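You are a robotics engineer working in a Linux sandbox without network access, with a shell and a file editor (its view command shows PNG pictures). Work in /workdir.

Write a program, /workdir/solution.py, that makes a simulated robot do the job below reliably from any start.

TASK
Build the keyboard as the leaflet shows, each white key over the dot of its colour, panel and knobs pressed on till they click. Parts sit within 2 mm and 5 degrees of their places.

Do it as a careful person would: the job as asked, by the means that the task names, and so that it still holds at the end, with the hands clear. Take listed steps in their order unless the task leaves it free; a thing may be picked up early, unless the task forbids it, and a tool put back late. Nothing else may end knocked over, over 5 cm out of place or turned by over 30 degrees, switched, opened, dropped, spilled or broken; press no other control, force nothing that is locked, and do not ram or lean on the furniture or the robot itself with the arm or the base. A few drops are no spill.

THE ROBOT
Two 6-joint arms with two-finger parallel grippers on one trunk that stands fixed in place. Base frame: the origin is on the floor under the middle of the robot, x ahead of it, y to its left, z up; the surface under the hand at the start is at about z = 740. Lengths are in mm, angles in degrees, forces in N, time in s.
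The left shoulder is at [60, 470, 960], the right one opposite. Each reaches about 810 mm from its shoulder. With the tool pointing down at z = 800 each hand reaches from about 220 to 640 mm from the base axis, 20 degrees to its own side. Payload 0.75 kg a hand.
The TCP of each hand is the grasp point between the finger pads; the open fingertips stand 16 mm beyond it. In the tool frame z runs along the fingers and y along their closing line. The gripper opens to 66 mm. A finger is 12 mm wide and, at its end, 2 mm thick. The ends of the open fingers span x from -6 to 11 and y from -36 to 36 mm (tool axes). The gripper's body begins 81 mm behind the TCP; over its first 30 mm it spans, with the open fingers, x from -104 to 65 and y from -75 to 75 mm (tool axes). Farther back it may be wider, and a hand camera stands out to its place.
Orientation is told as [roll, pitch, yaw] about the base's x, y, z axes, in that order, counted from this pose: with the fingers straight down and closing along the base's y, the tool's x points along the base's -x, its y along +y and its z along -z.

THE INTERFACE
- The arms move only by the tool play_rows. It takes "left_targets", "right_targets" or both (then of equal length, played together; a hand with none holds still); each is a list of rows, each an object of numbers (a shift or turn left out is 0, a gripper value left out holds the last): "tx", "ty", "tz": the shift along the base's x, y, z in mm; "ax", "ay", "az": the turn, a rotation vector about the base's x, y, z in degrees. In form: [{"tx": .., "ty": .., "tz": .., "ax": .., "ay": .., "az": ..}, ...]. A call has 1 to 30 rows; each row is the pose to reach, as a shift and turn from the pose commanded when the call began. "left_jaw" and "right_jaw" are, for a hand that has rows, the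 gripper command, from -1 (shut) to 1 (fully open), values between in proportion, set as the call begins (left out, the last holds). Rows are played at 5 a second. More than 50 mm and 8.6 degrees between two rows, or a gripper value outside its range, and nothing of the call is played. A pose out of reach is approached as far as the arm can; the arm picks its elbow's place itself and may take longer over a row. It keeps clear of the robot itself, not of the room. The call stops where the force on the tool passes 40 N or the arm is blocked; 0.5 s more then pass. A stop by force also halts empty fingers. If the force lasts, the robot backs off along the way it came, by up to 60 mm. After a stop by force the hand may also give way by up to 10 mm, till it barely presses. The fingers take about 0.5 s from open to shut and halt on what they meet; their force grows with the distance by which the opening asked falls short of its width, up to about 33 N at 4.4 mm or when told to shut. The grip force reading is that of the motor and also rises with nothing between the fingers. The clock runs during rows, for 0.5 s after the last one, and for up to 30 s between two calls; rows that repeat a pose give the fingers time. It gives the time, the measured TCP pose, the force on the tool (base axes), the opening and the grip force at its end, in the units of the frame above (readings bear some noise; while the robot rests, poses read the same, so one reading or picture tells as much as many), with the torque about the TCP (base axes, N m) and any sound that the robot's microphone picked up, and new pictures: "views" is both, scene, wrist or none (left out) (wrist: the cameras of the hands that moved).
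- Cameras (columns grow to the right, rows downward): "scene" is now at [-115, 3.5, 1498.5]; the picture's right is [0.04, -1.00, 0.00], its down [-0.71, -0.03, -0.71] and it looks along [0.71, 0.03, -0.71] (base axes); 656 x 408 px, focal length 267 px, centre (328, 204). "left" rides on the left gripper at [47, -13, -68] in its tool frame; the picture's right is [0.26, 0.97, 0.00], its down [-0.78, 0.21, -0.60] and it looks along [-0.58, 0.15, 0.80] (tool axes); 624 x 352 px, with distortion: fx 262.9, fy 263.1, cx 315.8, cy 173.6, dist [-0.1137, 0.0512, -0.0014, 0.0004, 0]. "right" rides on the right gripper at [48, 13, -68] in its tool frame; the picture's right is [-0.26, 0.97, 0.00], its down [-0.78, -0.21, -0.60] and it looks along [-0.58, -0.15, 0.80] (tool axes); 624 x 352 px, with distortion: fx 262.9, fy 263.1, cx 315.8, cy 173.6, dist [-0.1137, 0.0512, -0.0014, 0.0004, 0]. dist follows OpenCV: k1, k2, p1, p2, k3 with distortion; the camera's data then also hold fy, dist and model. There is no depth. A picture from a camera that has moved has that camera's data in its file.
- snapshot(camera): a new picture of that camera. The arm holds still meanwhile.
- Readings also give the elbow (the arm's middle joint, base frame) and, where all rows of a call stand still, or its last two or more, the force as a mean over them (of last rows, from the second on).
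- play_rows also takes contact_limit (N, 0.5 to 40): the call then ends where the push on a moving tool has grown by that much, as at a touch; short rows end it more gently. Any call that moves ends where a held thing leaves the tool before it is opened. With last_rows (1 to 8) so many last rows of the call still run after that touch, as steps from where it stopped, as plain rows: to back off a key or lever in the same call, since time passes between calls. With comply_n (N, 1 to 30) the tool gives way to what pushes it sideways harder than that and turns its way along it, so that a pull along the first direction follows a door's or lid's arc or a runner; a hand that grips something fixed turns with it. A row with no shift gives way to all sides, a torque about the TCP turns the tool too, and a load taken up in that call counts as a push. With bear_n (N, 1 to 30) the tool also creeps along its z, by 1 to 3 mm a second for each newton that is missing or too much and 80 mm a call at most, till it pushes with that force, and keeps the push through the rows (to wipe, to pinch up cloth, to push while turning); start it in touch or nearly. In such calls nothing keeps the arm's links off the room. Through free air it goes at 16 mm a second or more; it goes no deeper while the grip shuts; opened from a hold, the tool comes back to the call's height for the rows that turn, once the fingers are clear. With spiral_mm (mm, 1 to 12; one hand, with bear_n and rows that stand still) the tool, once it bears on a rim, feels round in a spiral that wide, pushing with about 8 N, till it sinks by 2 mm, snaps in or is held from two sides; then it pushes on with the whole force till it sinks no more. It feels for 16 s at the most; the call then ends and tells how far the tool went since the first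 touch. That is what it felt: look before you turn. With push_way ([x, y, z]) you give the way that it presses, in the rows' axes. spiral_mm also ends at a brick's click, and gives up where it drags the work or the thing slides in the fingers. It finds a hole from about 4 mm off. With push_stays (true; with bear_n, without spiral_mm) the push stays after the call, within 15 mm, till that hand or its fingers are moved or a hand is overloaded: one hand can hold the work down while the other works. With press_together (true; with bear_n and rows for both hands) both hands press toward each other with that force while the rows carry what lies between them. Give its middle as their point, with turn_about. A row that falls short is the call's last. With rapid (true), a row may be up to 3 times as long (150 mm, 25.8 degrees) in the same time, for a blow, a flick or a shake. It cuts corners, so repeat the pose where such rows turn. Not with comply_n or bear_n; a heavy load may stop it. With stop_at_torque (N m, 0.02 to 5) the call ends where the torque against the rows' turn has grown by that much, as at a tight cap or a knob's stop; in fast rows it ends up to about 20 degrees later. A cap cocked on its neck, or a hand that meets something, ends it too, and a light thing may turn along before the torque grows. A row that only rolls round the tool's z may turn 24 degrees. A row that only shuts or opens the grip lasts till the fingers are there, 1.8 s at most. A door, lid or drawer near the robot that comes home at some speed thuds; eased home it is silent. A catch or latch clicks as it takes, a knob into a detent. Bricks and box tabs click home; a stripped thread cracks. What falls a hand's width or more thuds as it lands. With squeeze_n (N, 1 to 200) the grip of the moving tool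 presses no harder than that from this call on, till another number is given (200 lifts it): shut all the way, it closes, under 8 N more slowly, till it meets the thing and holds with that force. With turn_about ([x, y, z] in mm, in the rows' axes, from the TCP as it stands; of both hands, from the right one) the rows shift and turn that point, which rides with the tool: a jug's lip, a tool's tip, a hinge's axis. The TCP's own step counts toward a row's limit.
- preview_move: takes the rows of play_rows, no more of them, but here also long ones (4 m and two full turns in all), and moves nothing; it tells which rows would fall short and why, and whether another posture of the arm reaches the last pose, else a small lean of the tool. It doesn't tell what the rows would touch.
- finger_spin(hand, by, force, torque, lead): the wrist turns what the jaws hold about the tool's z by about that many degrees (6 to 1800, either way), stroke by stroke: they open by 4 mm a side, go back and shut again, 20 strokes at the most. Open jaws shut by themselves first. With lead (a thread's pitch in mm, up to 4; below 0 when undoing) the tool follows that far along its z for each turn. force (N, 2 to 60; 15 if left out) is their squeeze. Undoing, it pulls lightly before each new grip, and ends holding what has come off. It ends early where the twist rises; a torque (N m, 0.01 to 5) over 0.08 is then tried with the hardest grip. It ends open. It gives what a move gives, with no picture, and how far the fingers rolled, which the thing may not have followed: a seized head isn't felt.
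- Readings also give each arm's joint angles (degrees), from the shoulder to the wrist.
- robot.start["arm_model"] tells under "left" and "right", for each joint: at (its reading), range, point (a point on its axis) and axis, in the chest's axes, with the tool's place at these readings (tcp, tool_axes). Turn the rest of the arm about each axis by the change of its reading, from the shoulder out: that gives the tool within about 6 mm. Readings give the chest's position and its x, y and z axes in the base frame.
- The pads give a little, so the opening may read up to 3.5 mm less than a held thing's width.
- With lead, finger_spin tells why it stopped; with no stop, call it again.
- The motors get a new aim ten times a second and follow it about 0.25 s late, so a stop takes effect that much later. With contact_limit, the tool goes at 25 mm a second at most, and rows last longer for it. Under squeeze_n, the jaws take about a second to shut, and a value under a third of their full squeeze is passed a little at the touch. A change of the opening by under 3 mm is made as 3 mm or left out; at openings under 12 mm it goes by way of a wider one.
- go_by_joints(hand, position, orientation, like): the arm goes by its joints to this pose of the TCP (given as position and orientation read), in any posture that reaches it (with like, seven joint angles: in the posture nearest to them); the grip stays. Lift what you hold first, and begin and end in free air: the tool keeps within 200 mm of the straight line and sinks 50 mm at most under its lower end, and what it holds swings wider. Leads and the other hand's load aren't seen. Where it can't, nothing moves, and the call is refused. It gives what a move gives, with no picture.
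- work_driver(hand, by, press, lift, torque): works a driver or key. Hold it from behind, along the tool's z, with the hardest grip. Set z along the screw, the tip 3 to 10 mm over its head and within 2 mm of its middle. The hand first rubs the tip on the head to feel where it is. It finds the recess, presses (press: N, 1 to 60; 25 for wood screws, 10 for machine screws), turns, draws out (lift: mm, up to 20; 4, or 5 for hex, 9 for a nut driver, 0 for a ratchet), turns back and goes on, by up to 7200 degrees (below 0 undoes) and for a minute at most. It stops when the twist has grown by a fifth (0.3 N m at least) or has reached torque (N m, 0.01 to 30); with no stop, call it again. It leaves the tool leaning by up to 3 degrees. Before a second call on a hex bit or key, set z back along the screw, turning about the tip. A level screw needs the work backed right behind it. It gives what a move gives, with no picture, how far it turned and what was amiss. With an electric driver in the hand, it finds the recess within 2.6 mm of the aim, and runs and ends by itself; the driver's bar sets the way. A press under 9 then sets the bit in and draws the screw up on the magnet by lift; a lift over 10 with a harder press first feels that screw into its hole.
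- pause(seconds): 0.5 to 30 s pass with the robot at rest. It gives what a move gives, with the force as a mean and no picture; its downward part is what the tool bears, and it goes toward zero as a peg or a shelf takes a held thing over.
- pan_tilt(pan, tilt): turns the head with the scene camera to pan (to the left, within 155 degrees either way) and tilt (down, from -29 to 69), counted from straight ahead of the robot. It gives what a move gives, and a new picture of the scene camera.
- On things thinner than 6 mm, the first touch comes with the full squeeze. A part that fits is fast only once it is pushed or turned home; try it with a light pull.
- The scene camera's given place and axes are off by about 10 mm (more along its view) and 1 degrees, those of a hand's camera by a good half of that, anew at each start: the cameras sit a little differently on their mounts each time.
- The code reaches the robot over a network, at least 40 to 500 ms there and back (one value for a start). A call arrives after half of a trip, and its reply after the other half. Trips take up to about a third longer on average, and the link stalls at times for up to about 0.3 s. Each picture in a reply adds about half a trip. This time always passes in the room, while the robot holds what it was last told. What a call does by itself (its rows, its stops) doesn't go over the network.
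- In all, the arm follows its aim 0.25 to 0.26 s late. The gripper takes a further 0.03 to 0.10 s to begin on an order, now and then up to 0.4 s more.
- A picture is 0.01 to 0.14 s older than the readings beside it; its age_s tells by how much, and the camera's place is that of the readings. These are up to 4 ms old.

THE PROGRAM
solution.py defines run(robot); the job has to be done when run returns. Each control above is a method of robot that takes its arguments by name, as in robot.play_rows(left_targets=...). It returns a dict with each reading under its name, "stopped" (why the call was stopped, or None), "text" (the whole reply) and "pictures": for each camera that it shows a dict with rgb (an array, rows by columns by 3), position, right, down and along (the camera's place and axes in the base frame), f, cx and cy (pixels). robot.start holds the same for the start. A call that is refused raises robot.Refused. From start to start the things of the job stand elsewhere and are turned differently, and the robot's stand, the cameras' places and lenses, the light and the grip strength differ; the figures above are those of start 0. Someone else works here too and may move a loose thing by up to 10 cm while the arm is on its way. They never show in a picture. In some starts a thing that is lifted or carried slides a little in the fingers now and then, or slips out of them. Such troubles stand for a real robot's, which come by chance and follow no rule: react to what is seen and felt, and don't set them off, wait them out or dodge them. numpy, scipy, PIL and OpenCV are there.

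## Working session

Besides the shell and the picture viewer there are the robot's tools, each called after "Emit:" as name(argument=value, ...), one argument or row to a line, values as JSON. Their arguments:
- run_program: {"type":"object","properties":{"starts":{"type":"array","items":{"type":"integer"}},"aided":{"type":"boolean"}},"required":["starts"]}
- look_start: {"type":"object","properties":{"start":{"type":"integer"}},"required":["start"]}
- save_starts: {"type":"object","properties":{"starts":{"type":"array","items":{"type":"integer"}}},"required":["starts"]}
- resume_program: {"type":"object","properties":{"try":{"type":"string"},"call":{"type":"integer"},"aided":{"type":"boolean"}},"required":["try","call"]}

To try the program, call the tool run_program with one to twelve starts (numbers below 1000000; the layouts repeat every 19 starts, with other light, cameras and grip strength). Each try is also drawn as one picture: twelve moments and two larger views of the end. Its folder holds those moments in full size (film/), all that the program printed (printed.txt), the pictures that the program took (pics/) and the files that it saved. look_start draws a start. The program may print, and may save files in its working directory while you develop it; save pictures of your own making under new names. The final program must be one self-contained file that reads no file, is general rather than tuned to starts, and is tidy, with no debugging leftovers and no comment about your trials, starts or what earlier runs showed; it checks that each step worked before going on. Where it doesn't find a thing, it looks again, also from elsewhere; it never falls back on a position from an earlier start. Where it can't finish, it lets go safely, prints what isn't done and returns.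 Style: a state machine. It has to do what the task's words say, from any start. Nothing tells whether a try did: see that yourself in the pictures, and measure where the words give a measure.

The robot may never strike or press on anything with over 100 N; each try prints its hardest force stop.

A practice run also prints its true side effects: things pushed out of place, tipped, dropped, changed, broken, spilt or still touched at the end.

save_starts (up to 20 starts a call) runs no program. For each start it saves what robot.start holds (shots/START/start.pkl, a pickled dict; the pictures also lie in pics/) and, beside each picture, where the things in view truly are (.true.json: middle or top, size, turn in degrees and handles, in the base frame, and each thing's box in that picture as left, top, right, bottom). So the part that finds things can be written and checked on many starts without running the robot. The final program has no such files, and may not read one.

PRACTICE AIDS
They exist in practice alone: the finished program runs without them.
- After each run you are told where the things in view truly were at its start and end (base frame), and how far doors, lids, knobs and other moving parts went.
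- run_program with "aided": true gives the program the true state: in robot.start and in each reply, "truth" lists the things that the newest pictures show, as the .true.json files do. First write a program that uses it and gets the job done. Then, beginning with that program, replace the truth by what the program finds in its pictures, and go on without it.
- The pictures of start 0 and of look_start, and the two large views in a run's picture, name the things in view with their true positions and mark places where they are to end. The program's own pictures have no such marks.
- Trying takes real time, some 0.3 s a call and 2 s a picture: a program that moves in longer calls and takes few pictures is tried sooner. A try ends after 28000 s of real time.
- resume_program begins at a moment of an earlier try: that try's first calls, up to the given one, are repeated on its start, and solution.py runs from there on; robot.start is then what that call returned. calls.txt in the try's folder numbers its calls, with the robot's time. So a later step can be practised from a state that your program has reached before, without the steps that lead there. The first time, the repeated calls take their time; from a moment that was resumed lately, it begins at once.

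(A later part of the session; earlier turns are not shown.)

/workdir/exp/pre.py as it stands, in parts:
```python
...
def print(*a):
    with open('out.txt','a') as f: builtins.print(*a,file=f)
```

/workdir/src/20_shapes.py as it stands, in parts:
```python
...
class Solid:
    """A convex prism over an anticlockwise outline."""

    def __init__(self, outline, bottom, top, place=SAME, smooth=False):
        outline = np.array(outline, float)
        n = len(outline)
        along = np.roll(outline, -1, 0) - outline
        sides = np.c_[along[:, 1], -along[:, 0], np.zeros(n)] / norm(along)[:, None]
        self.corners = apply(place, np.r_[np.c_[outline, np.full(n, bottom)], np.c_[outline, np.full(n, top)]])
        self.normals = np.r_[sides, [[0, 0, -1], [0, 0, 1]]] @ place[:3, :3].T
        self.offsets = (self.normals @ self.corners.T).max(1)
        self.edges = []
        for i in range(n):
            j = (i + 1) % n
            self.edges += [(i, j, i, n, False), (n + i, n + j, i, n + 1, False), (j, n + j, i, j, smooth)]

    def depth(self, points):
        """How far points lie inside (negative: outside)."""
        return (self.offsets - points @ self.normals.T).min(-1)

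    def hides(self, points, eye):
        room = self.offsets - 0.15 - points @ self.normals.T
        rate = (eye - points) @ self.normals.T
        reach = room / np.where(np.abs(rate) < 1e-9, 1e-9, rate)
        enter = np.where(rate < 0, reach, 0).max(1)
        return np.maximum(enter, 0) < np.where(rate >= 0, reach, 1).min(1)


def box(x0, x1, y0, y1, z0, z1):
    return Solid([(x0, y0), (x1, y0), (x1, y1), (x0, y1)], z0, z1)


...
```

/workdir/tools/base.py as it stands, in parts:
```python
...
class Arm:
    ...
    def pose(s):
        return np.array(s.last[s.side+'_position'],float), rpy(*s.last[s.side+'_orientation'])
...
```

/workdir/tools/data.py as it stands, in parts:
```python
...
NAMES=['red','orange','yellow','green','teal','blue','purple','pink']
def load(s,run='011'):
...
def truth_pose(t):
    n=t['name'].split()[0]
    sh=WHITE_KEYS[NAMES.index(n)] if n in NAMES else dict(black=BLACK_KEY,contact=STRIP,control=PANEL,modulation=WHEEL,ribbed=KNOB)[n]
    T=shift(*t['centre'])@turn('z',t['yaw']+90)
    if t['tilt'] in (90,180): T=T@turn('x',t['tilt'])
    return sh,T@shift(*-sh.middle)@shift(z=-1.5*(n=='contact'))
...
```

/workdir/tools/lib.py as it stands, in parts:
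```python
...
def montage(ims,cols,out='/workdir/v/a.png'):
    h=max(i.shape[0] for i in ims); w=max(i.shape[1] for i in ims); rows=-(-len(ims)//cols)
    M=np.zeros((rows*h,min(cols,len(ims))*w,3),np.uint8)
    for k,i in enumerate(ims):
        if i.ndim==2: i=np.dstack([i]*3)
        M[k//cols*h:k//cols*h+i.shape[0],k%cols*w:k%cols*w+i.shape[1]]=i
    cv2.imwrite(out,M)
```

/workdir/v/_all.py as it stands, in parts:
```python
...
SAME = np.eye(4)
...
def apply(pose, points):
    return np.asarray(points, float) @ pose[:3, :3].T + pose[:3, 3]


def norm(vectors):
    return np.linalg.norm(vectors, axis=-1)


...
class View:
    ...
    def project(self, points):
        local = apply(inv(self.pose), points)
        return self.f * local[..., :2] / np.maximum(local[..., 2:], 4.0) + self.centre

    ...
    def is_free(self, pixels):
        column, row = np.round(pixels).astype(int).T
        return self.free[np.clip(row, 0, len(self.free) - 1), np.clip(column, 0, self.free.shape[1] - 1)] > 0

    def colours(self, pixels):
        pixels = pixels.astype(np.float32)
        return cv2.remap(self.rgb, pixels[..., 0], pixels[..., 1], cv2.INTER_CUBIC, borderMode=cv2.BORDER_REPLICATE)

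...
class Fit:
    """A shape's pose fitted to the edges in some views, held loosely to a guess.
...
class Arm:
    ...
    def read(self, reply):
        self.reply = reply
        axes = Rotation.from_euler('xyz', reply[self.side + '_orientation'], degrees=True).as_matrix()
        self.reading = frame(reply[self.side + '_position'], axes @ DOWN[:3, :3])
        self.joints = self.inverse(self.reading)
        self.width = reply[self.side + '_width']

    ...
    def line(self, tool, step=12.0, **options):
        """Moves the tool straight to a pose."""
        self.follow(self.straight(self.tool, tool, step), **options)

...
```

```bash
cd /workdir && cat src/30_views.py src/40_arm.py
```

```text
# ---------------------------------------------------------------- pictures and model fitting

class View:
    """An undistorted picture, its camera's pose and the pixels that the fingers leave free."""

    def __init__(self, picture, pose):
        self.pose, self.f = pose, picture['f']
        rgb = picture['rgb'].astype(np.float32)
        height, width = rgb.shape[:2]
        self.centre = np.array([picture['cx'], picture['cy']], float)
        self.free = np.ones((height, width), np.uint8)
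        if 'dist' in picture:
            lens = np.array([[self.f, 0, picture['cx']], [0, picture['fy'], picture['cy']], [0, 0, 1]])
            self.centre += (20, 12)
            plain = np.array([[self.f, 0, self.centre[0]], [0, self.f, self.centre[1]], [0, 0, 1]])
            maps = cv2.initUndistortRectifyMap(lens, np.array(picture['dist'], float), None, plain,
                                               (width + 40, height + 24), cv2.CV_32FC1)
            rgb = cv2.remap(rgb, *maps, cv2.INTER_CUBIC, borderMode=cv2.BORDER_REPLICATE)
            self.free = cv2.remap(self.free, *maps, cv2.INTER_NEAREST)
        self.rgb = rgb
        self.free = cv2.erode(self.free, np.ones((5, 5), np.uint8), borderValue=0)
        self.inside = self.free.copy()

    def project(self, points):
        local = apply(inv(self.pose), points)
        return self.f * local[..., :2] / np.maximum(local[..., 2:], 4.0) + self.centre

    def ground(self, pixels, height):
        """Where the rays through these pixels meet a level plane."""
        pixels = np.asarray(pixels, float)
        rays = ((pixels - self.centre) / self.f) @ self.pose[:3, :2].T + self.pose[:3, 2]
        return self.pose[:3, 3] + rays * (height - self.pose[2, 3]) / np.minimum(rays[..., 2:], -0.05)

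    def is_free(self, pixels):
        column, row = np.round(pixels).astype(int).T
        return self.free[np.clip(row, 0, len(self.free) - 1), np.clip(column, 0, self.free.shape[1] - 1)] > 0

    def colours(self, pixels):
        pixels = pixels.astype(np.float32)
        return cv2.remap(self.rgb, pixels[..., 0], pixels[..., 1], cv2.INTER_CUBIC, borderMode=cv2.BORDER_REPLICATE)

    def paint(self, canvas, shape, pose, value=1, origin=(0, 0)):
        for solid in shape.solids:
            fill_hull(canvas, self.project(apply(pose, solid.corners)) - origin, value)
        return canvas

    def visible(self, shape, pose, blockers=()):
        """The shape's edge samples in sight, and for each the way in space toward its brighter side."""
        eye = apply(inv(pose), self.pose[:3, 3])
        rows = shape.samples
        pixels = self.project(apply(pose, rows[:, :3]))
        rays = eye - rows[:, :3]
        rays /= norm(rays)[:, None]
        facing = np.stack([(rows[:, 6:9] * rays).sum(1), (rows[:, 9:12] * rays).sum(1)], 1)
        outline = facing.min(1) <= 0
        keep = np.where(rows[:, 12] > 0, outline & (facing.max(1) > 0), facing.max(1) > 0.12)
        keep &= self.is_free(pixels) & (np.abs((rows[:, 3:6] * rays).sum(1)) < 0.97)
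        rows, facing, outline = rows[keep], facing[keep], outline[keep]
        keep = np.ones(len(rows), bool)
        for other, other_pose in [(shape, pose), *blockers]:
            into = inv(other_pose) @ pose
            if other.solids and len(rows):
                keep &= ~other.hides(apply(into, rows[:, :3]), apply(into, eye))
        rows, facing, outline = rows[keep], facing[keep], outline[keep]
        first, second = rows[:, 6:9], rows[:, 9:12]
        brighter = np.zeros((len(rows), 3))
        if shape.tone < 0:
            brighter = (first + second) * (outline | (facing.min(1) < 0.12))[:, None]
        elif shape.tone > 0:
            up = pose[2, :3]
            for top, side, seen in ((first, second, facing[:, 0]), (second, first, facing[:, 1])):
                brighter -= side * ((top @ up > 0.8) & (side @ up < 0.5) & (seen > 0))[:, None]
        return rows[:, :3], rows[:, 3:6], brighter

    def edges(self, shape, pose, window, blockers=()):
        """Looks for the shape's edges within a window: points, pixels found, normals and weights."""
        points, tangents, brighter = self.visible(shape, pose, blockers)
        if not len(points):
            return points, np.zeros((0, 2)), np.zeros((0, 2)), np.zeros(0)
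        pixels = self.project(apply(pose, points))
        along = self.project(apply(pose, points + 0.2 * tangents)) - pixels
        along /= norm(along)[:, None] + 1e-9
        across = along[:, ::-1] * (-1, 1)
        polarity = np.sign(((self.project(apply(pose, points + 0.2 * brighter)) - pixels) * across).sum(1))
        polarity *= norm(brighter) > 0
        steps = np.arange(-window - 1, window + 1.01, 0.5)
        track = pixels[:, None] + steps[:, None] * across[:, None]
        profile = sum(self.colours(track + k * along[:, None]) for k in (-1, 0, 1)) / 3
        change = profile[:, 2:] - profile[:, :-2]
        slope = np.where(polarity[:, None] == 0, norm(change), polarity[:, None] * change.sum(2) / 3 ** 0.5)
        steps = steps[1:-1]
        peak = (slope[:, 1:-1] >= slope[:, 2:]) & (slope[:, 1:-1] >= slope[:, :-2])
        best = np.argmax(slope[:, 1:-1] * peak * np.exp(-0.5 * (steps[1:-1] / window) ** 2), 1) + 1
        index = np.arange(len(best))
        before, top, after = (slope[index, best + k] for k in (-1, 0, 1))
        offset = steps[best] + 0.25 * (before - after) / np.minimum(before - 2 * top + after, -1e-6) * peak[index, best - 1]
        weight = np.clip((top - 5) / 15, 0, 1) * peak[index, best - 1]
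        if shape.tone:
            weight *= np.where(polarity == 0, 0.3, 1)
        worth = np.where((polarity == 0) & (shape.tone != 0), 0.3, 1)
        return points, pixels + offset[:, None] * across, across, np.c_[weight, worth]


def fill_hull(canvas, pixels, value):
    hull = cv2.convexHull(np.round(np.clip(pixels, -3e3, 3e3) * 16).astype(np.int32))
    cv2.fillConvexPoly(canvas, hull, value, cv2.LINE_8, 4)


class Fit:
    """A shape's pose fitted to the edges in some views, held loosely to a guess.

    Each sight is (view, shape, blockers). `spread` gives the guess's uncertainty in the shape's own frame.
    `share` is the part of the expected edges that was found in place, `count` their number.
    """

    def __init__(self, sights, guess, spread, windows=(6, 4, 2.5, 2), start=None):
        self.pose = guess if start is None else start
        self.share, self.count, self.information = 0.0, 0, np.zeros((6, 6))
        hold = 1 / np.array(spread, float) ** 2
        for window in windows:
            found = [(view, *view.edges(shape, self.pose, window, blockers)) for view, shape, blockers in sights]
            found = [item for item in found if len(item[1])]
            if not found:
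                return
            weight, worth = np.concatenate([item[4] for item in found]).T
            for _ in range(4):
                error, slopes = (np.concatenate(part) for part in zip(*(self.misfit(*item[:4]) for item in found)))
                trust = weight / (1 + (3 * error / window) ** 2) * 16 / window ** 2
                self.information = slopes.T @ (slopes * trust[:, None])
                pull = slopes.T @ (trust * error) + hold * untwist(inv(guess) @ self.pose)
                self.pose = self.pose @ twist(-np.linalg.solve(self.information + np.diag(hold), pull))
        self.count = (weight * np.exp(-0.5 * (error / 0.7) ** 2)).sum()
        self.share = self.count / worth.sum()

    def misfit(self, view, points, pixels, across):
        into = inv(view.pose) @ self.pose
        local = apply(into, points)
        depth = np.maximum(local[:, 2:], 4.0)
        flat = local[:, :2] / depth
        error = ((view.f * flat + view.centre - pixels) * across).sum(1)
        slope = (view.f / depth * np.c_[across, -(across * flat).sum(1)]) @ into[:3, :3]
        return error, np.c_[slope, np.radians(np.cross(points, slope))]


# ---------------------------------------------------------------- the arms

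UPPER_ARM, FOREARM, WRIST_TO_TCP = (60.0, 300.0), 300.0, 199.7
JOINT_LOW = np.array([-150.0, -60.0, 28.0, -160.0, 12.0, -166.0])
JOINT_HIGH = np.array([150.0, 66.0, 165.0, 160.0, 120.0, 166.0])
HALF_SLACK = np.array([0.15, 1.0, 0.5, 0.1, 0.28, 0.22])
DOWN = turn('y', 180)
OPEN = 66.0

MOUNTS = {side: frame((47.6, 12.55 * s, -68.15), Rotation.from_matrix(
    [[-0.256 * s, -0.7757, -0.5769], [0.9667, -0.2055 * s, -0.1528 * s], [0, -0.5968, 0.8024]]).as_matrix())
    for side, s in (('left', -1), ('right', 1))}

# One finger in the tool's frame, y counted from its inner face: its straight edges, and two hulls.
FINGER_EDGES = [((8.8, 2.73, 14.69), (17.31, 19.73, -24.57), 30), ((7.2, -0.08, 16.2), (1.4, -0.13, 16.13), 6),
                ((-1.24, 0.05, 14.28), (-19.61, 5.18, -35.83), 30)]
FINGER_HULLS = [np.array([(9.1, 0, 16.2), (9.1, 2.1, 16.2), (-0.6, 0, 16.1), (-0.6, 2.1, 16.1), (19.4, 24.2, -34.8),
                          (22.4, 6.6, -34.8), (-30.3, 8.2, -65), (-30.3, 25, -65)]),
                np.array([(x, y, z) for y in (6.9, 26.2) for x, z in
                          [*circle(15.7, -50.7, 13.2, 16), (-20, -55), (15.7, -78), (18.5, -33)]])]


BODY = np.array([(x, y, -81) for x in np.linspace(-30, 30, 6) for y in np.linspace(-75, 75, 14)]
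                + [(x, y, z) for x, z in ((-42, -81), (-54, -81), (-66, -81), (-78, -85), (-91, -90), (-104, -95),
                                          (-104, -108), (-104, -121), (-104, -135), (42, -70), (54, -62), (66, -55),
                                          (72, -66), (76, -78)) for y in np.linspace(-33, 33, 7)])
FINGER = np.concatenate([np.linspace(FINGER_HULLS[0][i], FINGER_HULLS[0][j], n) for i, j, n in
                         ((0, 2, 4), (1, 3, 4), (0, 5, 14), (1, 4, 14), (2, 6, 22), (3, 7, 22))])
TRAVEL_Z = 828.0


def both_fingers(points, width):
    points = points + (0, width / 2, 0)
    return points, points * (1, -1, 1)


def hand_points(width):
    return np.concatenate([BODY, *both_fingers(FINGER, width)])


class FingerOutline:
    """The fingers' straight edges at one opening, in the form that `Fit` takes."""
    solids, tone = (), 0

    def __init__(self, width):
        self.samples = np.array([np.r_[point, (line[1] - line[0]) / norm(line[1] - line[0]), 0, 0, -1, 0, 0, -1, 0]
                                 for edge in FINGER_EDGES
                                 for line in both_fingers(np.linspace(*edge), width) for point in line])


def hand_axes(yaw, lean):
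    """Fingers down, turned by yaw; a lean brings the camera on top."""
    return turn('z', yaw) @ turn('y', lean) @ DOWN


class Blocked(Exception):
    """A move was stopped or could not be made."""


class Arm:
    """One arm with its calibration, driven in joint space with the joints' slack made up for."""

    def __init__(self, robot, side):
        self.robot, self.side = robot, side
        self.sign = -1 if side == 'left' else 1
        self.shoulder = np.array([60.0, -470.0 * self.sign, 960.0])
        self.offsets, self.seat, self.mount = np.zeros(6), SAME, MOUNTS[side]
        self.lag = {1: HALF_SLACK.copy(), -1: -HALF_SLACK}
        self.way = np.ones(6, int)
        self.load = None
        self.read(robot.start)
        self.aim = self.forward(self.joints + self.sag(self.joints))

    def forward(self, q):
        s = self.sign
        return (shift(*self.shoulder) @ turn('z', s * q[0]) @ turn('y', q[1]) @ shift(UPPER_ARM[0], 0, UPPER_ARM[1])
                @ turn('y', q[2]) @ shift(z=FOREARM) @ turn('z', s * q[3]) @ turn('y', q[4]) @ turn('z', s * q[5])
                @ shift(z=WRIST_TO_TCP))

    def inverse(self, pose):
        wrist = pose[:3, 3] - pose[:3, 2] * WRIST_TO_TCP - self.shoulder
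        upper, crook = np.hypot(*UPPER_ARM), np.arctan2(*UPPER_ARM)
        bend = np.arccos(np.clip((wrist @ wrist - upper ** 2 - FOREARM ** 2) / (2 * upper * FOREARM), -1, 1))
        lift = (np.arctan2(np.hypot(wrist[0], wrist[1]), wrist[2])
                - np.arctan2(FOREARM * np.sin(bend), upper + FOREARM * np.cos(bend)))
        rest = (turn('z', heading(wrist)) @ turn('y', np.degrees(lift + bend))).T @ pose
        return np.degrees([self.sign * np.arctan2(wrist[1], wrist[0]), lift - crook, bend + crook,
                           self.sign * np.arctan2(rest[1, 2], rest[0, 2]), np.arccos(np.clip(rest[2, 2], -1, 1)),
                           self.sign * np.arctan2(rest[2, 1], -rest[2, 0])])

    def sag(self, q):
        """What gravity asks of the command beyond the joints' angles."""
        return np.array([0, -0.55 * np.sin(np.radians(q[1] + 11)) * 1.6 - 0.55, -0.45, 0, 0, 0])

    def read(self, reply):
        self.reply = reply
        axes = Rotation.from_euler('xyz', reply[self.side + '_orientation'], degrees=True).as_matrix()
        self.reading = frame(reply[self.side + '_position'], axes @ DOWN[:3, :3])
        self.joints = self.inverse(self.reading)
        self.width = reply[self.side + '_width']

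    def tool_at(self, q):
        return self.forward(q + self.offsets) @ self.seat

    @property
    def tool(self):
        return self.tool_at(self.joints)

    def solve(self, tool):
        return self.inverse(tool @ inv(self.seat)) - self.offsets

    def reaches(self, tool):
        q = self.solve(tool)
        return bool((q > JOINT_LOW).all() and (q < JOINT_HIGH).all())

    def view(self):
        """The hand camera's picture of the last reply, or a new one."""
        if self.side not in self.reply.get('pictures', ()):
            self.play([self.aim], views='wrist')
        view = View(self.reply['pictures'][self.side], self.tool @ self.mount)
        view.joints, view.width = self.joints, self.width
        fingers = np.zeros_like(view.free)
        for hull in FINGER_HULLS:
            for points in both_fingers(hull, self.width):
                fill_hull(fingers, view.project(apply(self.tool, points)), 1)
        view.free[cv2.dilate(fingers, np.ones((9, 9), np.uint8)) > 0] = 0
        return view

    def play(self, aims, width=None, **options):
        """Plays commanded poses as rows, with more rows between those that lie far apart."""
        rows, last = [], self.aim
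        for aim in aims:
            step = untwist(inv(last) @ aim)
            count = int(max(norm(step[:3]) / 48, norm(step[3:]) / 8.3)) + 1
            rows += [last @ twist(step * (k + 1) / count) for k in range(count)]
            last = aim
        if width is not None:
            options[self.side + '_jaw'] = float(np.clip(width / OPEN * 2 - 1, -1, 1))
        views = options.pop('views', 'none')
        while rows:
            chunk, rows = rows[:30], rows[30:]
            moves = [np.r_[row[:3, 3] - self.aim[:3, 3], untwist(row @ inv(self.aim))[3:]] for row in chunk]
            options[self.side + '_targets'] = [dict(zip(('tx', 'ty', 'tz', 'ax', 'ay', 'az'), move.tolist())) for move in moves]
            self.read(self.robot.play_rows(views='none' if rows else views, **options))
            self.aim = chunk[-1]
            if self.reply['stopped'] or 'out of reach' in self.reply['text']:
                self.aim = self.forward(self.joints + self.sag(self.joints))
                raise Blocked(self.reply['stopped'] or 'out of reach')

    def follow(self, path, rest=1, learn=True, **options):
        """Leads the joints through these angles, taking up each joint's slack where it turns round."""
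        before, old_way = self.joints, self.way
        last, way, aims = before, old_way, []
        for q in path:
            new_way = np.where(np.abs(q - last) > 0.015, np.sign(q - last), way).astype(int)
            lag = np.where(new_way > 0, self.lag[1], self.lag[-1])
            if not aims and (new_way != way).any():
                aims.append(self.forward(last + self.sag(last) + lag - 0.1 * new_way * (new_way != way)))
            aims.append(self.forward(q + self.sag(q) + lag))
            last, way = np.where(np.abs(q - last) > 0.015, q, last), new_way
        self.way = way
        self.play(aims + aims[-1:] * rest, **options)
        if learn:
            miss = path[-1] - self.joints
            miss *= np.where(np.abs(miss) < 0.1, 0.6, 1.0)
            slack_only = (way != old_way) & (np.abs(path[-1] - before).max() < 2.5)
            for side in (1, -1):
                self.lag[side] += miss * ((way == side) | ~slack_only)
            middle = (self.lag[1] + self.lag[-1]) / 2
            half = np.clip((self.lag[1] - self.lag[-1]) / 2, 0.4 * HALF_SLACK, 1.6 * HALF_SLACK)
            self.lag = {1: middle + half, -1: middle - half}

    def straight(self, start, goal, step):
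        motion = untwist(inv(start) @ goal)
        count = int(max(norm(motion[:3]) / step, norm(motion[3:]) * 5 / step)) + 1
        return [self.solve(start @ twist(motion * (k + 1) / count)) for k in range(count)]

    def line(self, tool, step=12.0, **options):
        """Moves the tool straight to a pose."""
        self.follow(self.straight(self.tool, tool, step), **options)

    def error(self, tool):
        miss = untwist(inv(self.tool) @ tool)
        return norm(np.r_[miss[:3], miss[3:] * 0.8])

    def settle(self, tool, tolerance, tries=4):
        for _ in range(tries):
            if self.error(tool) < tolerance:
                break
            self.line(tool, 6.0)

    def lifted(self, tool):
        """The pose, raised till the hand and its load are at travelling height."""
        points = hand_points(OPEN)
        if self.load is not None:
            points = np.r_[points, apply(self.load.held, self.load.shape.corners)]
        return shift(z=max(0.0, TRAVEL_Z - apply(tool, points)[:, 2].min())) @ tool

    def travel(self, tool, **options):
        """Goes up to travelling height, across by the joints, and down to a pose."""
        here = self.tool
        up, over = self.lifted(here), self.lifted(tool)
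        start, goal = self.solve(up), self.solve(over)
        poses = [self.tool_at(start + (goal - start) * t) for t in np.linspace(0, 1, 9)]
        steps = np.array([untwist(inv(a) @ b) for a, b in zip(poses, poses[1:])])
        count = int(8 * max(norm(steps[:, :3]).max() / 42, norm(steps[:, 3:]).max() / 7.5)) + 1
        path = self.straight(here, up, 20.0) if up[2, 3] > here[2, 3] + 1 else []
        for t in np.r_[0.4, np.arange(1, count + 1) + 0.1, count + 0.7, count + 1] / (count + 1):
            path.append(self.solve(self.lifted(self.tool_at(start + (goal - start) * t))))
        self.follow(path + (self.straight(over, tool, 15.0) if over[2, 3] > tool[2, 3] + 1 else []), **options)

    def park(self):
        self.travel(self.tool_at(np.array([-15.0, 5, 105, 0, 65, -80])))

    def grip(self, width, rows=2, **options):
        self.play([self.aim] * rows, width=width, **options)

    def looking(self, target, distance, axes):
        """The tool's pose that shows a point in the clear part of the picture."""
        ray = (axes @ self.mount)[:3, :3] @ (0, -0.2, 0.98)
        return shift(*(np.asarray(target) - distance * ray - apply(axes, self.mount[:3, 3]))) @ axes
```

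```bash
cd /workdir && cat src/50_calibration.py exp/collect.py exp/pre.py tools/lib.py tools/data.py tools/build.sh
```

```text
# ---------------------------------------------------------------- calibration

def match(view, evidence, layers, poses, reach):
    """Slides each pose's painted outline over a map of evidence: (score, moved pose), the best first."""
    results = []
    for pose in poses:
        shape = layers[0][0]
        pixels = view.project(apply(pose, shape.corners))
        low, high = np.floor(pixels.min(0)).astype(int) - 12 * (len(layers) > 1), np.ceil(pixels.max(0)).astype(int) + 1
        if (high - low).max() > 900:
            continue
        stamp = np.zeros((high - low)[::-1], np.float32)
        for layer, value in layers:
            view.paint(stamp, layer, pose, value, low)
        window = cv2.warpAffine(evidence, np.float32([[1, 0, reach - low[0]], [0, 1, reach - low[1]]]),
                                tuple(int(n) for n in high - low + 2 * reach), flags=cv2.INTER_NEAREST)
        _, score, _, place = cv2.minMaxLoc(cv2.matchTemplate(window, stamp, cv2.TM_CCORR))
        middle = apply(pose, shape.middle)
        moved = view.ground(view.project(middle) + np.array(place) - reach, middle[2])
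        results.append((score, shift(*(moved - middle)) @ pose))
    return sorted(results, key=lambda result: -result[0])


def redness(view):
    red, green, blue = cv2.split(view.rgb)
    return (np.clip((red - 1.75 * np.maximum(green, blue) - 5) / 10, -1, 1) * view.free).astype(np.float32)


def spot_case(view):
    """The case's rough pose in a picture of the whole table, or None."""
    evidence = redness(view)
    _, _, stats, centres = cv2.connectedComponentsWithStats(cv2.dilate(np.uint8(evidence > 0), np.ones((5, 5))))
    found = []
    for centre in centres[1:][stats[1:, 4] > 150]:
        x, y, _ = view.ground(centre, MAT_Z + 25)
        if 200 < x < 800 and abs(y) < 600:
            poses = [shift(x, y, MAT_Z + 10.5) @ turn('z', yaw) @ shift(-64, -23) for yaw in range(-40, 41, 5)]
            for reach in (30, 5):
                best = match(view, evidence, CASE_LAYERS, poses, reach)[0]
                poses = [best[1] @ shift(64, 23) @ turn('z', yaw) @ shift(-64, -23) for yaw in range(-6, 7)]
            found += [best] if best[1][0, 3] > 250 else []
    score, pose = max(found, key=lambda result: result[0], default=(0, None))
    return pose if score > 500 * (view.f / 270) ** 2 else None


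def fit_case_from_afar(view, guess):
    """Fits the case in a picture of a camera whose pose is known only roughly."""
    evidence = redness(view)
    for reach, yaws in ((90, range(-12, 13, 3)), (10, range(-3, 4))):
        poses = [guess @ shift(64, 23, z) @ turn('z', yaw) @ shift(-64, -23) for yaw in yaws for z in (-14, 0, 14)]
        guess = match(view, evidence, CASE_LAYERS, poses, reach)[0][1]
    random, best = np.random.default_rng(0), None
    for attempt in range(14):
        start = guess @ shift(64, 23) @ twist(random.normal(size=6) * (3, 3, 5, 2.5, 2.5, 1) * bool(attempt)) @ shift(-64, -23)
        fit = Fit([(view, CASE, ())], guess, (15, 15, 15, 5, 5, 5), (10, 7, 5, 3, 2, 2), start)
        best = fit if best is None or fit.count > best.count else best
        if best.share > 0.5 and attempt > 2:
            break
    return best


def fit_mount(arm, views):
    """Finds where the camera sits from the fingers' outlines. Tells whether it did."""
    for view in views:
        view.pose, view.free = MOUNTS[arm.side], view.inside
    sights = [(view, FingerOutline(view.width), ()) for view in views]
    random, best = np.random.default_rng(0), None
    for attempt in range(60):
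        start = twist(random.normal(size=6) * (5, 4, 6, 0.3, 0.3, 0.3) * bool(attempt))
        fit = Fit(sights, SAME, (5, 5, 7, 1, 1, 1), (30, 20, 10, 5, 3, 2, 2), start)
        best = fit if best is None or fit.count > best.count else best
        if best.share > 0.7 and attempt > 5:
            break
    arm.mount = inv(best.pose) @ MOUNTS[arm.side]
    return best.share > 0.5


class Calibration:
    """Finds the case's pose and the errors of the joints' readings from the hand cameras' sights of the case."""
    SPREAD = np.r_[30, 30, 1.0, 0.1, 0.1, 3, np.tile(np.r_[[2.5] * 6, 0.8, 0.5, 0.8, 0.3, 0.3, 0.3], 2)]

    def __init__(self, arms, case):
        self.arms, self.guess, self.case = arms, case, case
        self.values, self.sights = np.zeros(30), []

    def add(self, arm, view, fit):
        floor = np.diag(np.array([0.3, 0.3, 0.3, 0.07, 0.07, 0.07]) ** 2)
        spread = 2 * np.linalg.inv(fit.information + 1e-4 * np.eye(6)) + floor
        self.sights.append((arm, view.joints, inv(view.pose) @ fit.pose, np.linalg.inv(np.linalg.cholesky(spread))))

    def misfit(self, values):
        self.case = self.guess @ twist(values[:6])
        for arm, own in zip(self.arms, values[6:].reshape(2, 12)):
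            arm.offsets, arm.seat = own[:6], twist(own[6:])
        errors = [weight @ untwist(inv(arm.tool_at(q) @ arm.mount @ seen) @ self.case) for arm, q, seen, weight in self.sights]
        return np.r_[np.ravel(errors), values / self.SPREAD]

    def solve(self):
        self.values = least_squares(self.misfit, self.values, loss='soft_l1', f_scale=2, max_nfev=25).x
        return self.misfit(self.values)[:6 * len(self.sights)].reshape(-1, 6)


import pickle
import builtins
def print(*a):
    with open('out.txt','a') as f: builtins.print(*a,file=f)
def run(robot):
    LOG=dict(moves=[],views=[],start=robot.start)
    old=Arm.follow
    def follow(self,path,**kw):
        b=self.joints; lag={k:v.copy() for k,v in self.lag.items()}
        try: old(self,path,**kw)
        except Blocked as e: print('BLOCKED',e,self.reply['text'][-300:])
        LOG['moves'].append(dict(side=self.side,before=b,path=np.array(path),after=self.joints,way=self.way,lag=lag,aim=self.inverse(self.aim),t=self.reply['t']))
    Arm.follow=follow
    def rec(tag,arm): LOG['views'].append((tag,arm.side,arm.reply))
    np.set_printoptions(linewidth=200,suppress=True,precision=2)
    try:
        arms=[Arm(robot,s) for s in ('left','right')]
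        for a in arms: a.park()
        r=robot.pan_tilt(pan=0,tilt=48); p=r['pictures']['scene']; LOG['scene']=r
        case=spot_case(View(p,frame(p['position'],np.c_[p['right'],p['down'],p['along']]))); print('case',case[:3,3],heading(case[:3,0]))
        cal=Calibration(arms,case)
        for a in arms:
            mid=apply(cal.case,(64,23,15)); spot=np.array([mid[0],-330*a.sign,750.]); az=heading(spot-a.shoulder)
            a.travel(a.looking(spot,230,hand_axes(az-90*a.sign,10)),views='wrist',width=66)
            vs=[a.view()]; rec('finger',a)
            for w in (42,22):
                a.grip(w,3,views='wrist'); vs.append(a.view()); rec('finger',a)
            print(a.side,'mount',fit_mount(a,vs),untwist(inv(MOUNTS[a.side])@a.mount))
            for turn_,lean,dist in ((-150,40,210),(-90,10,190),(0,-10,190),(-30,20,230),(-120,45,150),(150,40,170)):
                mid=apply(cal.case,(64,23,15)); az=heading(mid-a.shoulder)
                for pull in range(0,200,15):
                    g=a.looking(mid,dist,hand_axes(az+turn_*a.sign,lean))
                    ax=np.cross([0,0,1],mid-a.shoulder); ax/=norm(ax)
                    g=shift(*mid)@twist(np.r_[0,0,0,-ax*pull/4])@shift(*-mid)@g
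                    if a.reaches(g) and a.reaches(a.lifted(g)): break
                else: print('unreach',turn_); continue
                a.travel(g,views='wrist',width=66,rest=2); v=a.view(); rec('cal',a)
                f=fit_case_from_afar(v,cal.case)
                print(a.side,turn_,pull,round(f.share,2),round(f.count),untwist(inv(cal.case)@f.pose))
                if f.share>.45: cal.add(a,v,f); cal.solve()
            for x,y in ((-40,250),(-40,430),(130,430),(130,250),(-70,60)):
                spot=apply(cal.case,(x,23-y*a.sign,-10)); az=heading(spot-a.shoulder)
                for lean in (0,-10,-20,10):
                    g=a.looking(spot,300,hand_axes(az*.5,lean))
                    if a.reaches(g): a.travel(g,views='wrist',rest=2); rec('survey',a); break
                else: print('unreach',x,y)
            things={}
            for _,_,r in LOG['views']+[(0,0,LOG['scene'])]:
                for t in r.get('truth',[]): things[(t['name'],tuple(t['centre']))]=t
            want=['control','black','red','teal','yellow','purple'] if a.side=='left' else ['contact','modul','knob','orange','green','blue','pink']
            rng=np.random.default_rng(int(robot.start['right_position'][0]*10))
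            want=want[:3 if a.side=='right' else 2]+list(rng.choice(want[3 if a.side=='right' else 2:],1))
            for name in want:
                c=[t for t in things.values() if name in t['name']]
                if not c: print('no',name); continue
                t=c[rng.integers(len(c))]; spot=np.array(t['centre']); az=heading(spot-a.shoulder); n=0
                for k in range(200):
                    g=a.looking(spot,rng.uniform(135,175) if name in('control','contact') else rng.uniform(120,150),hand_axes(az+rng.uniform(-165,165),rng.uniform(-15,45)))
                    g=shift(z=max(0,800-apply(g,hand_points(66))[:,2].min()))@g
                    if a.reaches(g) and a.reaches(a.lifted(g)):
                        a.travel(g,rest=2); 
                        e0=a.error(g); es=[]
                        for _ in range(3 if n==0 else 0): a.line(g,6.); es.append(round(a.error(g),2))
                        a.view(); rec(name,a); n+=1
                        if es: print(name,'err',round(e0,2),es)
                        if n==2: break
            a.park()
        print(cal.solve().std(0),cal.case[:3,3],cal.values)
        LOG['cal']=dict(case=cal.case,arms={a.side:(a.offsets,a.seat,a.mount) for a in arms})
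    finally:
        pickle.dump(LOG,open('log.pkl','wb'))
import pickle, builtins
np.set_printoptions(linewidth=200,suppress=True,precision=2)
def print(*a):
    with open('out.txt','a') as f: builtins.print(*a,file=f)
import glob,pickle,sys,os,time,json
_src=''.join(open(f).read() for f in sorted(glob.glob('/workdir/src/*.py')) if os.path.basename(f)<os.environ.get('UPTO','99'))
open('/workdir/v/_all.py','w').write(_src)
exec(compile(_src,'/workdir/v/_all.py','exec'))
np.set_printoptions(linewidth=200,suppress=True,precision=2)
def show(view,items=(),sc=2,crop=None,gamma=1):
    """items: (shape,pose[,blockers])"""
    im=np.clip(view.rgb,0,255); im=(255*(im/255)**gamma).astype(np.uint8)
    im=np.ascontiguousarray(im[...,::-1]); im[view.free==0]=im[view.free==0]*.7+[60,0,0]
    im=cv2.resize(im,None,fx=sc,fy=sc,interpolation=cv2.INTER_CUBIC)
    for it in items:
        p,_,b=view.visible(*it)
        for q,bb in zip(view.project(apply(it[1],p)),b):
            cv2.circle(im,tuple(np.round(((q+.5)*sc-.5)*16).astype(int)),14,(0,0,255) if bb.any() else (0,255,255),-1,cv2.LINE_AA,4)
    if crop is not None:
        l,t,r,b=[int(max(0,c*sc)) for c in crop]; im=im[t:b,l:r]
    return im
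def montage(ims,cols,out='/workdir/v/a.png'):
    h=max(i.shape[0] for i in ims); w=max(i.shape[1] for i in ims); rows=-(-len(ims)//cols)
    M=np.zeros((rows*h,min(cols,len(ims))*w,3),np.uint8)
    for k,i in enumerate(ims):
        if i.ndim==2: i=np.dstack([i]*3)
        M[k//cols*h:k//cols*h+i.shape[0],k%cols*w:k%cols*w+i.shape[1]]=i
    cv2.imwrite(out,M)
from lib import *
NAMES=['red','orange','yellow','green','teal','blue','purple','pink']
def load(s,run='011'):
    L=pickle.load(open(f'/workdir/runs/{run}_start{s}/log.pkl','rb'))
    class R: start=L['start']
    arms={k:Arm(R,k) for k in ('left','right')}
    for k,a in arms.items(): a.offsets,a.seat,a.mount=L['cal']['arms'][k]
    views=[]; things={}
    for tag,side,r in L['views']:
        a=arms[side]; a.read(r); v=a.view(); v.tag=tag; v.side=side; v.truth=r.get('truth',[]); views.append(v)
        for t in v.truth: things[(t['name'],tuple(t['centre']))]=t
    return L,arms,views,list(things.values())
def truth_pose(t):
    n=t['name'].split()[0]
    sh=WHITE_KEYS[NAMES.index(n)] if n in NAMES else dict(black=BLACK_KEY,contact=STRIP,control=PANEL,modulation=WHEEL,ribbed=KNOB)[n]
    T=shift(*t['centre'])@turn('z',t['yaw']+90)
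    if t['tilt'] in (90,180): T=T@turn('x',t['tilt'])
    return sh,T@shift(*-sh.middle)@shift(z=-1.5*(n=='contact'))
def crop(v,sh,T,size=(460,330),items=None,gamma=.7,pad=12):
    px=v.project(apply(T,sh.corners)); lo=np.maximum(px.min(0)-pad,0); hi=np.minimum(px.max(0)+pad,v.free.shape[::-1]); sc=min(size[0]/(hi-lo)[0],size[1]/(hi-lo)[1],6)
    return show(v,[(sh,T)] if items is None else items,sc=sc,crop=(*lo,*hi),gamma=gamma)
def nearest(v,name):
    c=[t for t in v.truth if name in t['name']]
    return min(c,key=lambda t:norm(v.project(np.array(t['centre']))-(336,133))) if c else None
#!/bin/bash
# build.sh [experiment file]: joins src (and an experiment) into solution.py
cd /workdir; cat src/*.py $1 > solution.py; python3 -m py_compile solution.py && wc -l solution.py
```

View /workdir/start0/pics/000_scene.png

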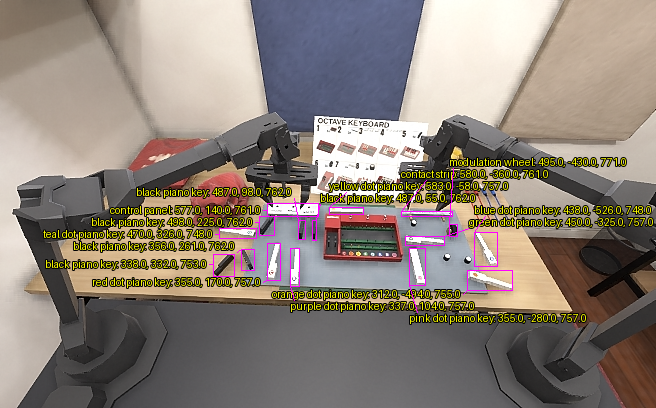

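```bash
cd /workdir && python3 -c "
import json
t=json.load(open('shots/0/pics/000_scene.true.json')) if __import__('os').path.exists('shots/0/pics/000_scene.true.json') else None
print(t if t is None else json.dumps(t)[:3500])
"; ls shots/0 shots/0/pics runs/011_start0; cat tools/t.py
```

```text
{"time_s": 0.0, "things": [{"name": "red dot piano key", "centre": [355.0, 170.0, 757.0], "size": [22.0, 125.0, 16.0], "yaw": -93.0, "tilt": 0, "foot_top_z": [749.0, 765.0], "box": [267, 243, 280, 280]}, {"name": "black piano key", "centre": [487.0, 55.0, 762.0], "size": [12.0, 76.0, 27.0], "yaw": -88.0, "tilt": 0, "foot_top_z": [749.0, 776.0], "box": [312, 220, 316, 240]}, {"name": "orange dot piano key", "centre": [312.0, -494.0, 755.0], "size": [22.0, 125.0, 16.0], "yaw": 165.0, "tilt": 7, "foot_top_z": [740.0, 771.0], "box": [467, 270, 512, 290]}, {"name": "black piano key", "centre": [487.0, 98.0, 762.0], "size": [12.0, 76.0, 27.0], "yaw": -92.0, "tilt": 0, "foot_top_z": [749.0, 776.0], "box": [298, 220, 305, 239]}, {"name": "yellow dot piano key", "centre": [583.0, -58.0, 757.0], "size": [22.0, 125.0, 16.0], "yaw": -178.0, "tilt": 0, "foot_top_z": [749.0, 765.0], "box": [329, 207, 363, 214]}, {"name": "green dot piano key", "centre": [450.0, -325.0, 757.0], "size": [22.0, 125.0, 16.0], "yaw": 174.0, "tilt": 0, "foot_top_z": [749.0, 765.0], "box": [405, 236, 444, 245]}, {"name": "black piano key", "centre": [356.0, 261.0, 762.0], "size": [12.0, 76.0, 27.0], "yaw": -55.0, "tilt": 0, "foot_top_z": [749.0, 776.0], "box": [241, 249, 254, 270]}, {"name": "teal dot piano key", "centre": [470.0, 326.0, 748.0], "size": [22.0, 125.0, 16.0], "yaw": -6.0, "tilt": 0, "foot_top_z": [740.0, 756.0], "box": [219, 228, 256, 238]}, {"name": "black piano key", "centre": [498.0, 225.0, 762.0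], "size": [12.0, 76.0, 27.0], "yaw": -110.0, "tilt": 0, "foot_top_z": [749.0, 776.0], "box": [259, 216, 274, 235]}, {"name": "blue dot piano key", "centre": [438.0, -526.0, 748.0], "size": [22.0, 125.0, 16.0], "yaw": -85.0, "tilt": 0, "foot_top_z": [740.0, 756.0], "box": [474, 232, 497, 266]}, {"name": "black piano key", "centre": [338.0, 332.0, 753.0], "size": [12.0, 76.0, 27.0], "yaw": 62.0, "tilt": 0, "foot_top_z": [740.0, 767.0], "box": [213, 254, 234, 276]}, {"name": "purple dot piano key", "centre": [337.0, 104.0, 757.0], "size": [22.0, 125.0, 16.0], "yaw": -85.0, "tilt": 0, "foot_top_z": [749.0, 765.0], "box": [290, 248, 299, 286]}, {"name": "pink dot piano key", "centre": [355.0, -280.0, 757.0], "size": [22.0, 125.0, 16.0], "yaw": -89.0, "tilt": 0, "foot_top_z": [749.0, 765.0], "box": [409, 248, 425, 285]}, {"name": "contact strip", "centre": [580.0, -360.0, 761.0], "size": [184.0, 14.0, 9.0], "yaw": -90.0, "tilt": 0, "foot_top_z": [757.0, 766.0], "box": [401, 211, 452, 216]}, {"name": "modulation wheel", "centre": [495.0, -430.0, 771.0], "size": [28.0, 40.0, 40.0], "yaw": -90.0, "tilt": 15, "foot_top_z": [746.0, 795.0], "box": [449, 224, 457, 236]}, {"name": "control panel", "centre": [577.0, 140.0, 761.0], "size": [188.0, 55.0, 8.0], "yaw": -90.0, "tilt": 0, "foot_top_z": [757.0, 765.0], "box": [267, 203, 318, 216]}]}
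runs/011_start0:
calls.txt
film
film.png
log.pkl
out.txt
pics
printed.txt
solution.py

shots/0:
pics
start.pkl

shots/0/pics:
000_left.json
000_left.png
000_left.true.json
000_right.json
000_right.png
000_right.true.json
000_scene.json
000_scene.png
000_scene.true.json
from data import *
ims={}
for s in (0,13,14,17,18):
    L,arms,views,things=load(s)
    for v in views:
        if v.tag in('control','contact') or v.tag in NAMES:
            sh,T=truth_pose(nearest(v,v.tag)); im=crop(v,sh,T,(460,310),items=[],gamma=1.2)
            ims.setdefault(v.tag if v.tag not in NAMES else 'w',[]).append(im)
montage(ims['control'][:4]+ims['contact'][:4]+ims['w'][:8],4)
```

```bash
cd /workdir && python3 - <<'E'
s=open('src/20_shapes.py').read()
s=s.replace('''    """A convex prism over an anticlockwise outline."""

    def __init__(self, outline, bottom, top, place=SAME, smooth=False):
        outline = np.array(outline, float)
        n = len(outline)
        along = np.roll(outline, -1, 0) - outline
        sides = np.c_[along[:, 1], -along[:, 0], np.zeros(n)] / norm(along)[:, None]
        self.corners = apply(place, np.r_[np.c_[outline, np.full(n, bottom)], np.c_[outline, np.full(n, top)]])
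        self.normals = np.r_[sides, [[0, 0, -1], [0, 0, 1]]] @ place[:3, :3].T
''','''    """A convex prism over an anticlockwise outline, or a frustum from it up to a second one."""

    def __init__(self, outline, bottom, top, place=SAME, smooth=False, roof=None):
        n = len(outline)
        foot, roof = np.c_[outline, np.full(n, bottom)], np.c_[outline if roof is None else roof, np.full(n, top)]
        sides = np.cross(np.roll(foot, -1, 0) - foot, roof - foot)
        self.corners = apply(place, np.r_[foot, roof])
        self.normals = np.r_[sides / norm(sides)[:, None], [[0, 0, -1], [0, 0, 1]]] @ place[:3, :3].T
''')
s=s.replace('''def box(x0, x1, y0, y1, z0, z1):
    return Solid([(x0, y0), (x1, y0), (x1, y1), (x0, y1)], z0, z1)
''','''def rectangle(x0, x1, y0, y1):
    return [(x0, y0), (x1, y0), (x1, y1), (x0, y1)]


def box(x0, x1, y0, y1, z0, z1):
    return Solid(rectangle(x0, x1, y0, y1), z0, z1)
''')
open('src/20_shapes.py','w').write(s)
E
cat > tools/rectavg.py <<'E'
from data import *
def rect(v,T,xs,ys,z):
    X,Y=np.meshgrid(xs,ys); P=np.stack([X,Y,np.full_like(X,z)],-1)
    px=v.project(apply(T,P)); return v.colours(px), v.is_free(px.reshape(-1,2)).reshape(X.shape)
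D={s:load(s) for s in (0,13,14,17,18)}
def insts(name,maxd=230,tilts=(0,)):
    for s,(L,arms,views,things) in D.items():
        for v in views:
            for t in v.truth:
                if name in t['name'] and (tilts is None or t['tilt'] in tilts):
                    sh,T=truth_pose(t); px=v.project(apply(T,sh.corners))
                    d=norm(v.pose[:3,3]-t['centre'])
                    if d<maxd and v.is_free(px).mean()>.8: yield s,v,t,sh,T,d
E
cat > tools/t.py <<'E'
from rectavg import *
ims=[]
xs=np.arange(-42,100,.2); ys=np.arange(16,-16,-.2)
for n in NAMES:
    acc=0;W=0;k=0
    for s,v,t,sh,T,d in insts(n,300):
        f=Fit([(v,sh,())],T,(5,5,1,1,1,3),(8,5,3,2))
        if f.share<.5: continue
        im,ok=rect(v,f.pose,xs,ys,16); w=ok[...,None]/d**4; acc=acc+im*w; W=W+w;k+=1
    print(n,k)
    im=np.clip(acc/(W+1e-20),0,255).astype(np.uint8)[...,::-1].copy()
    for x in range(-40,100,10): cv2.line(im,(int((x+42)*5),0),(int((x+42)*5),8),(0,0,255))
    for y in range(-15,16,5): cv2.line(im,(0,int((16-y)*5)),(8,int((16-y)*5)),(0,0,255)); cv2.line(im,(700,int((16-y)*5)),(708,int((16-y)*5)),(0,0,255))
    ims.append(im)
montage(ims,2)
E
cd tools && time python3 t.py
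```

```text
red 4
orange 0Traceback (most recent call last):
  File "/workdir/tools/t.py", line 11, in <module>
    im=np.clip(acc/(W+1e-20),0,255).astype(np.uint8)[...,::-1].copy()
       ~~~~~~~~~~~~~~~~~~~~~~~~~~~~~~~~~~~~~~~~~~~~~^^^^^^^^^^
IndexError: invalid index to scalar variable.

real	0m2.016s
user	0m2.063s
sys	0m0.945s
```

View /workdir/v/a.png

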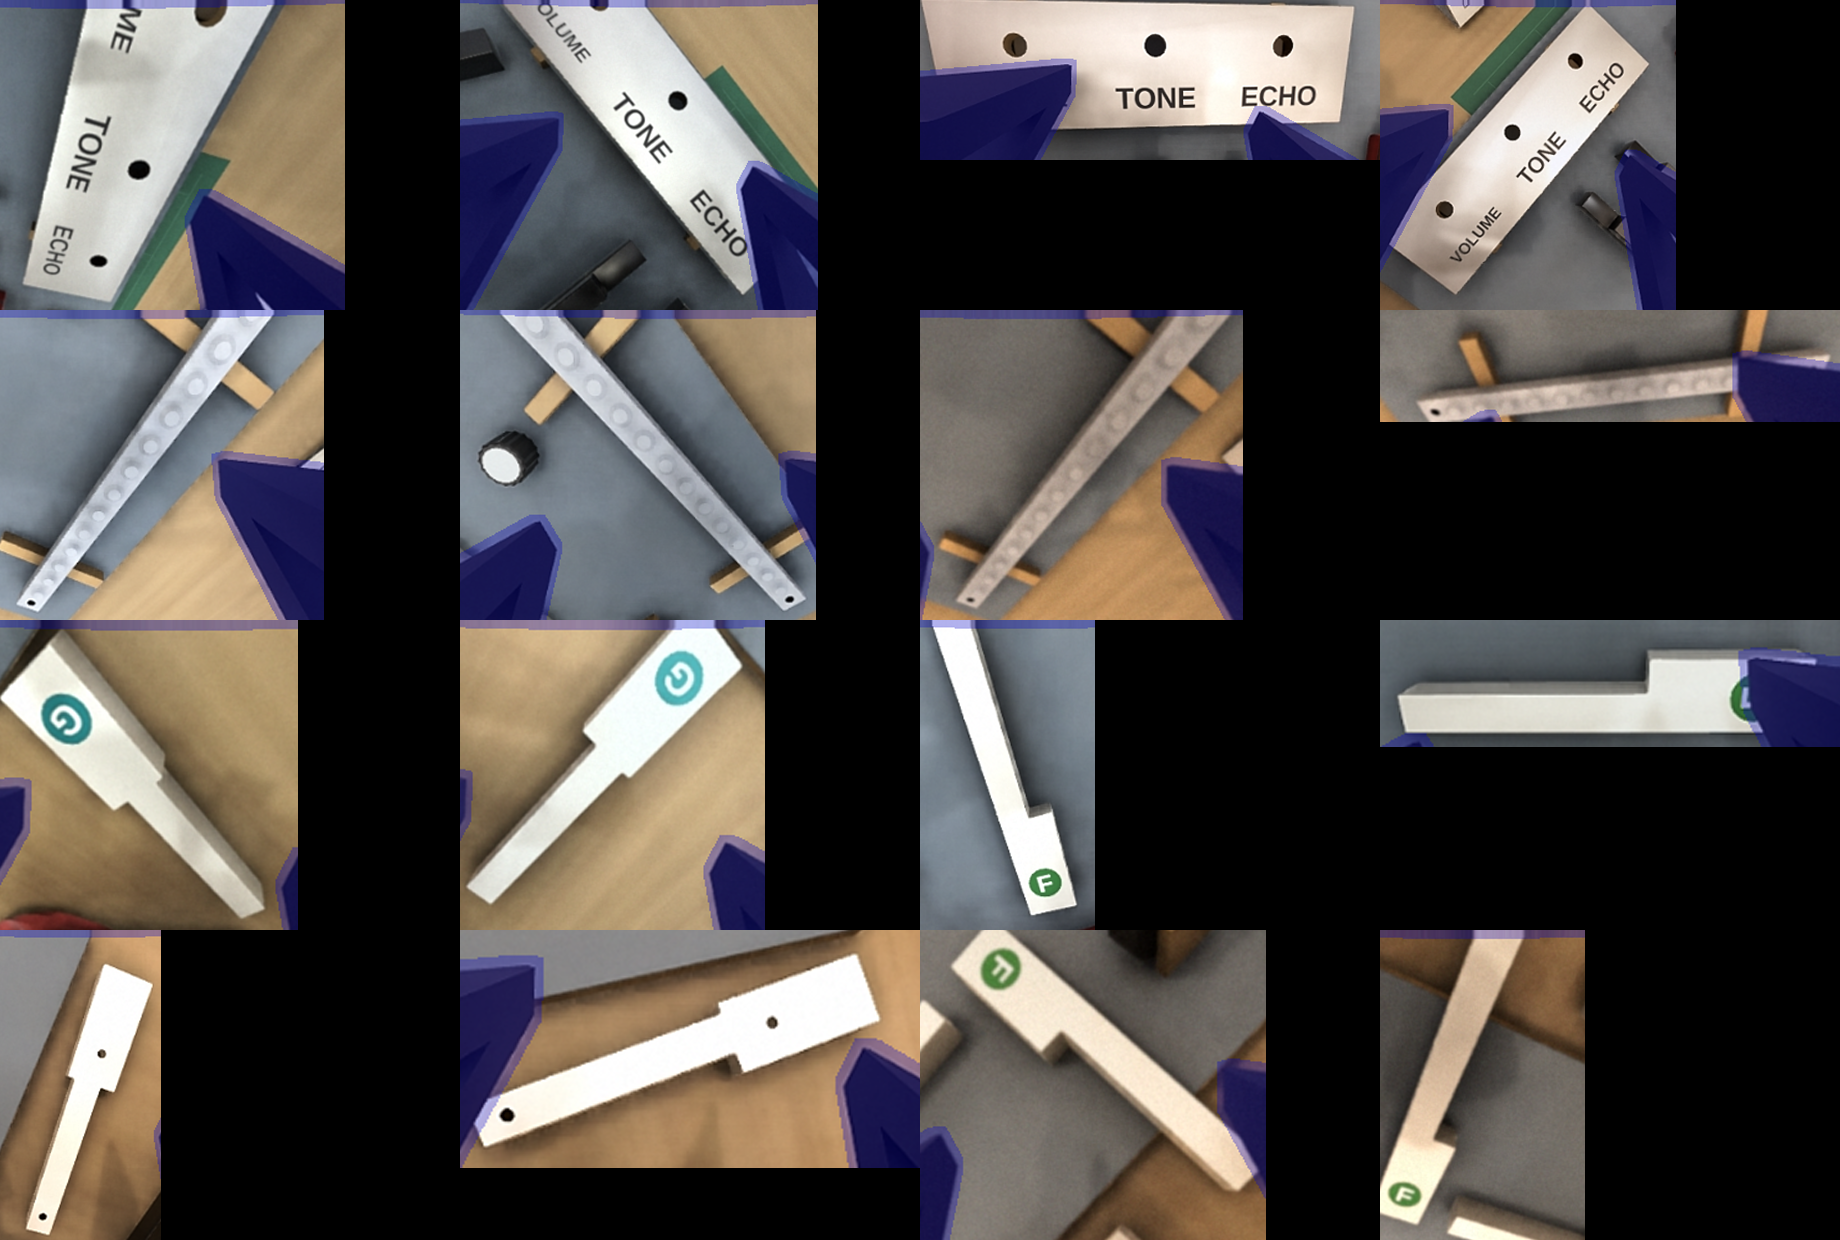

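```bash
cd /workdir/tools && sed -i 's/insts(n,300)/insts(n,420)/; s/f.share<.5/f.share<.35/' t.py && time python3 t.py
```

```text
red 11
orange 11
yellow 14
green 27
teal 15
blue 26
purple 17
pink 7
real	0m3.802s
user	0m4.089s
sys	0m0.871s
```

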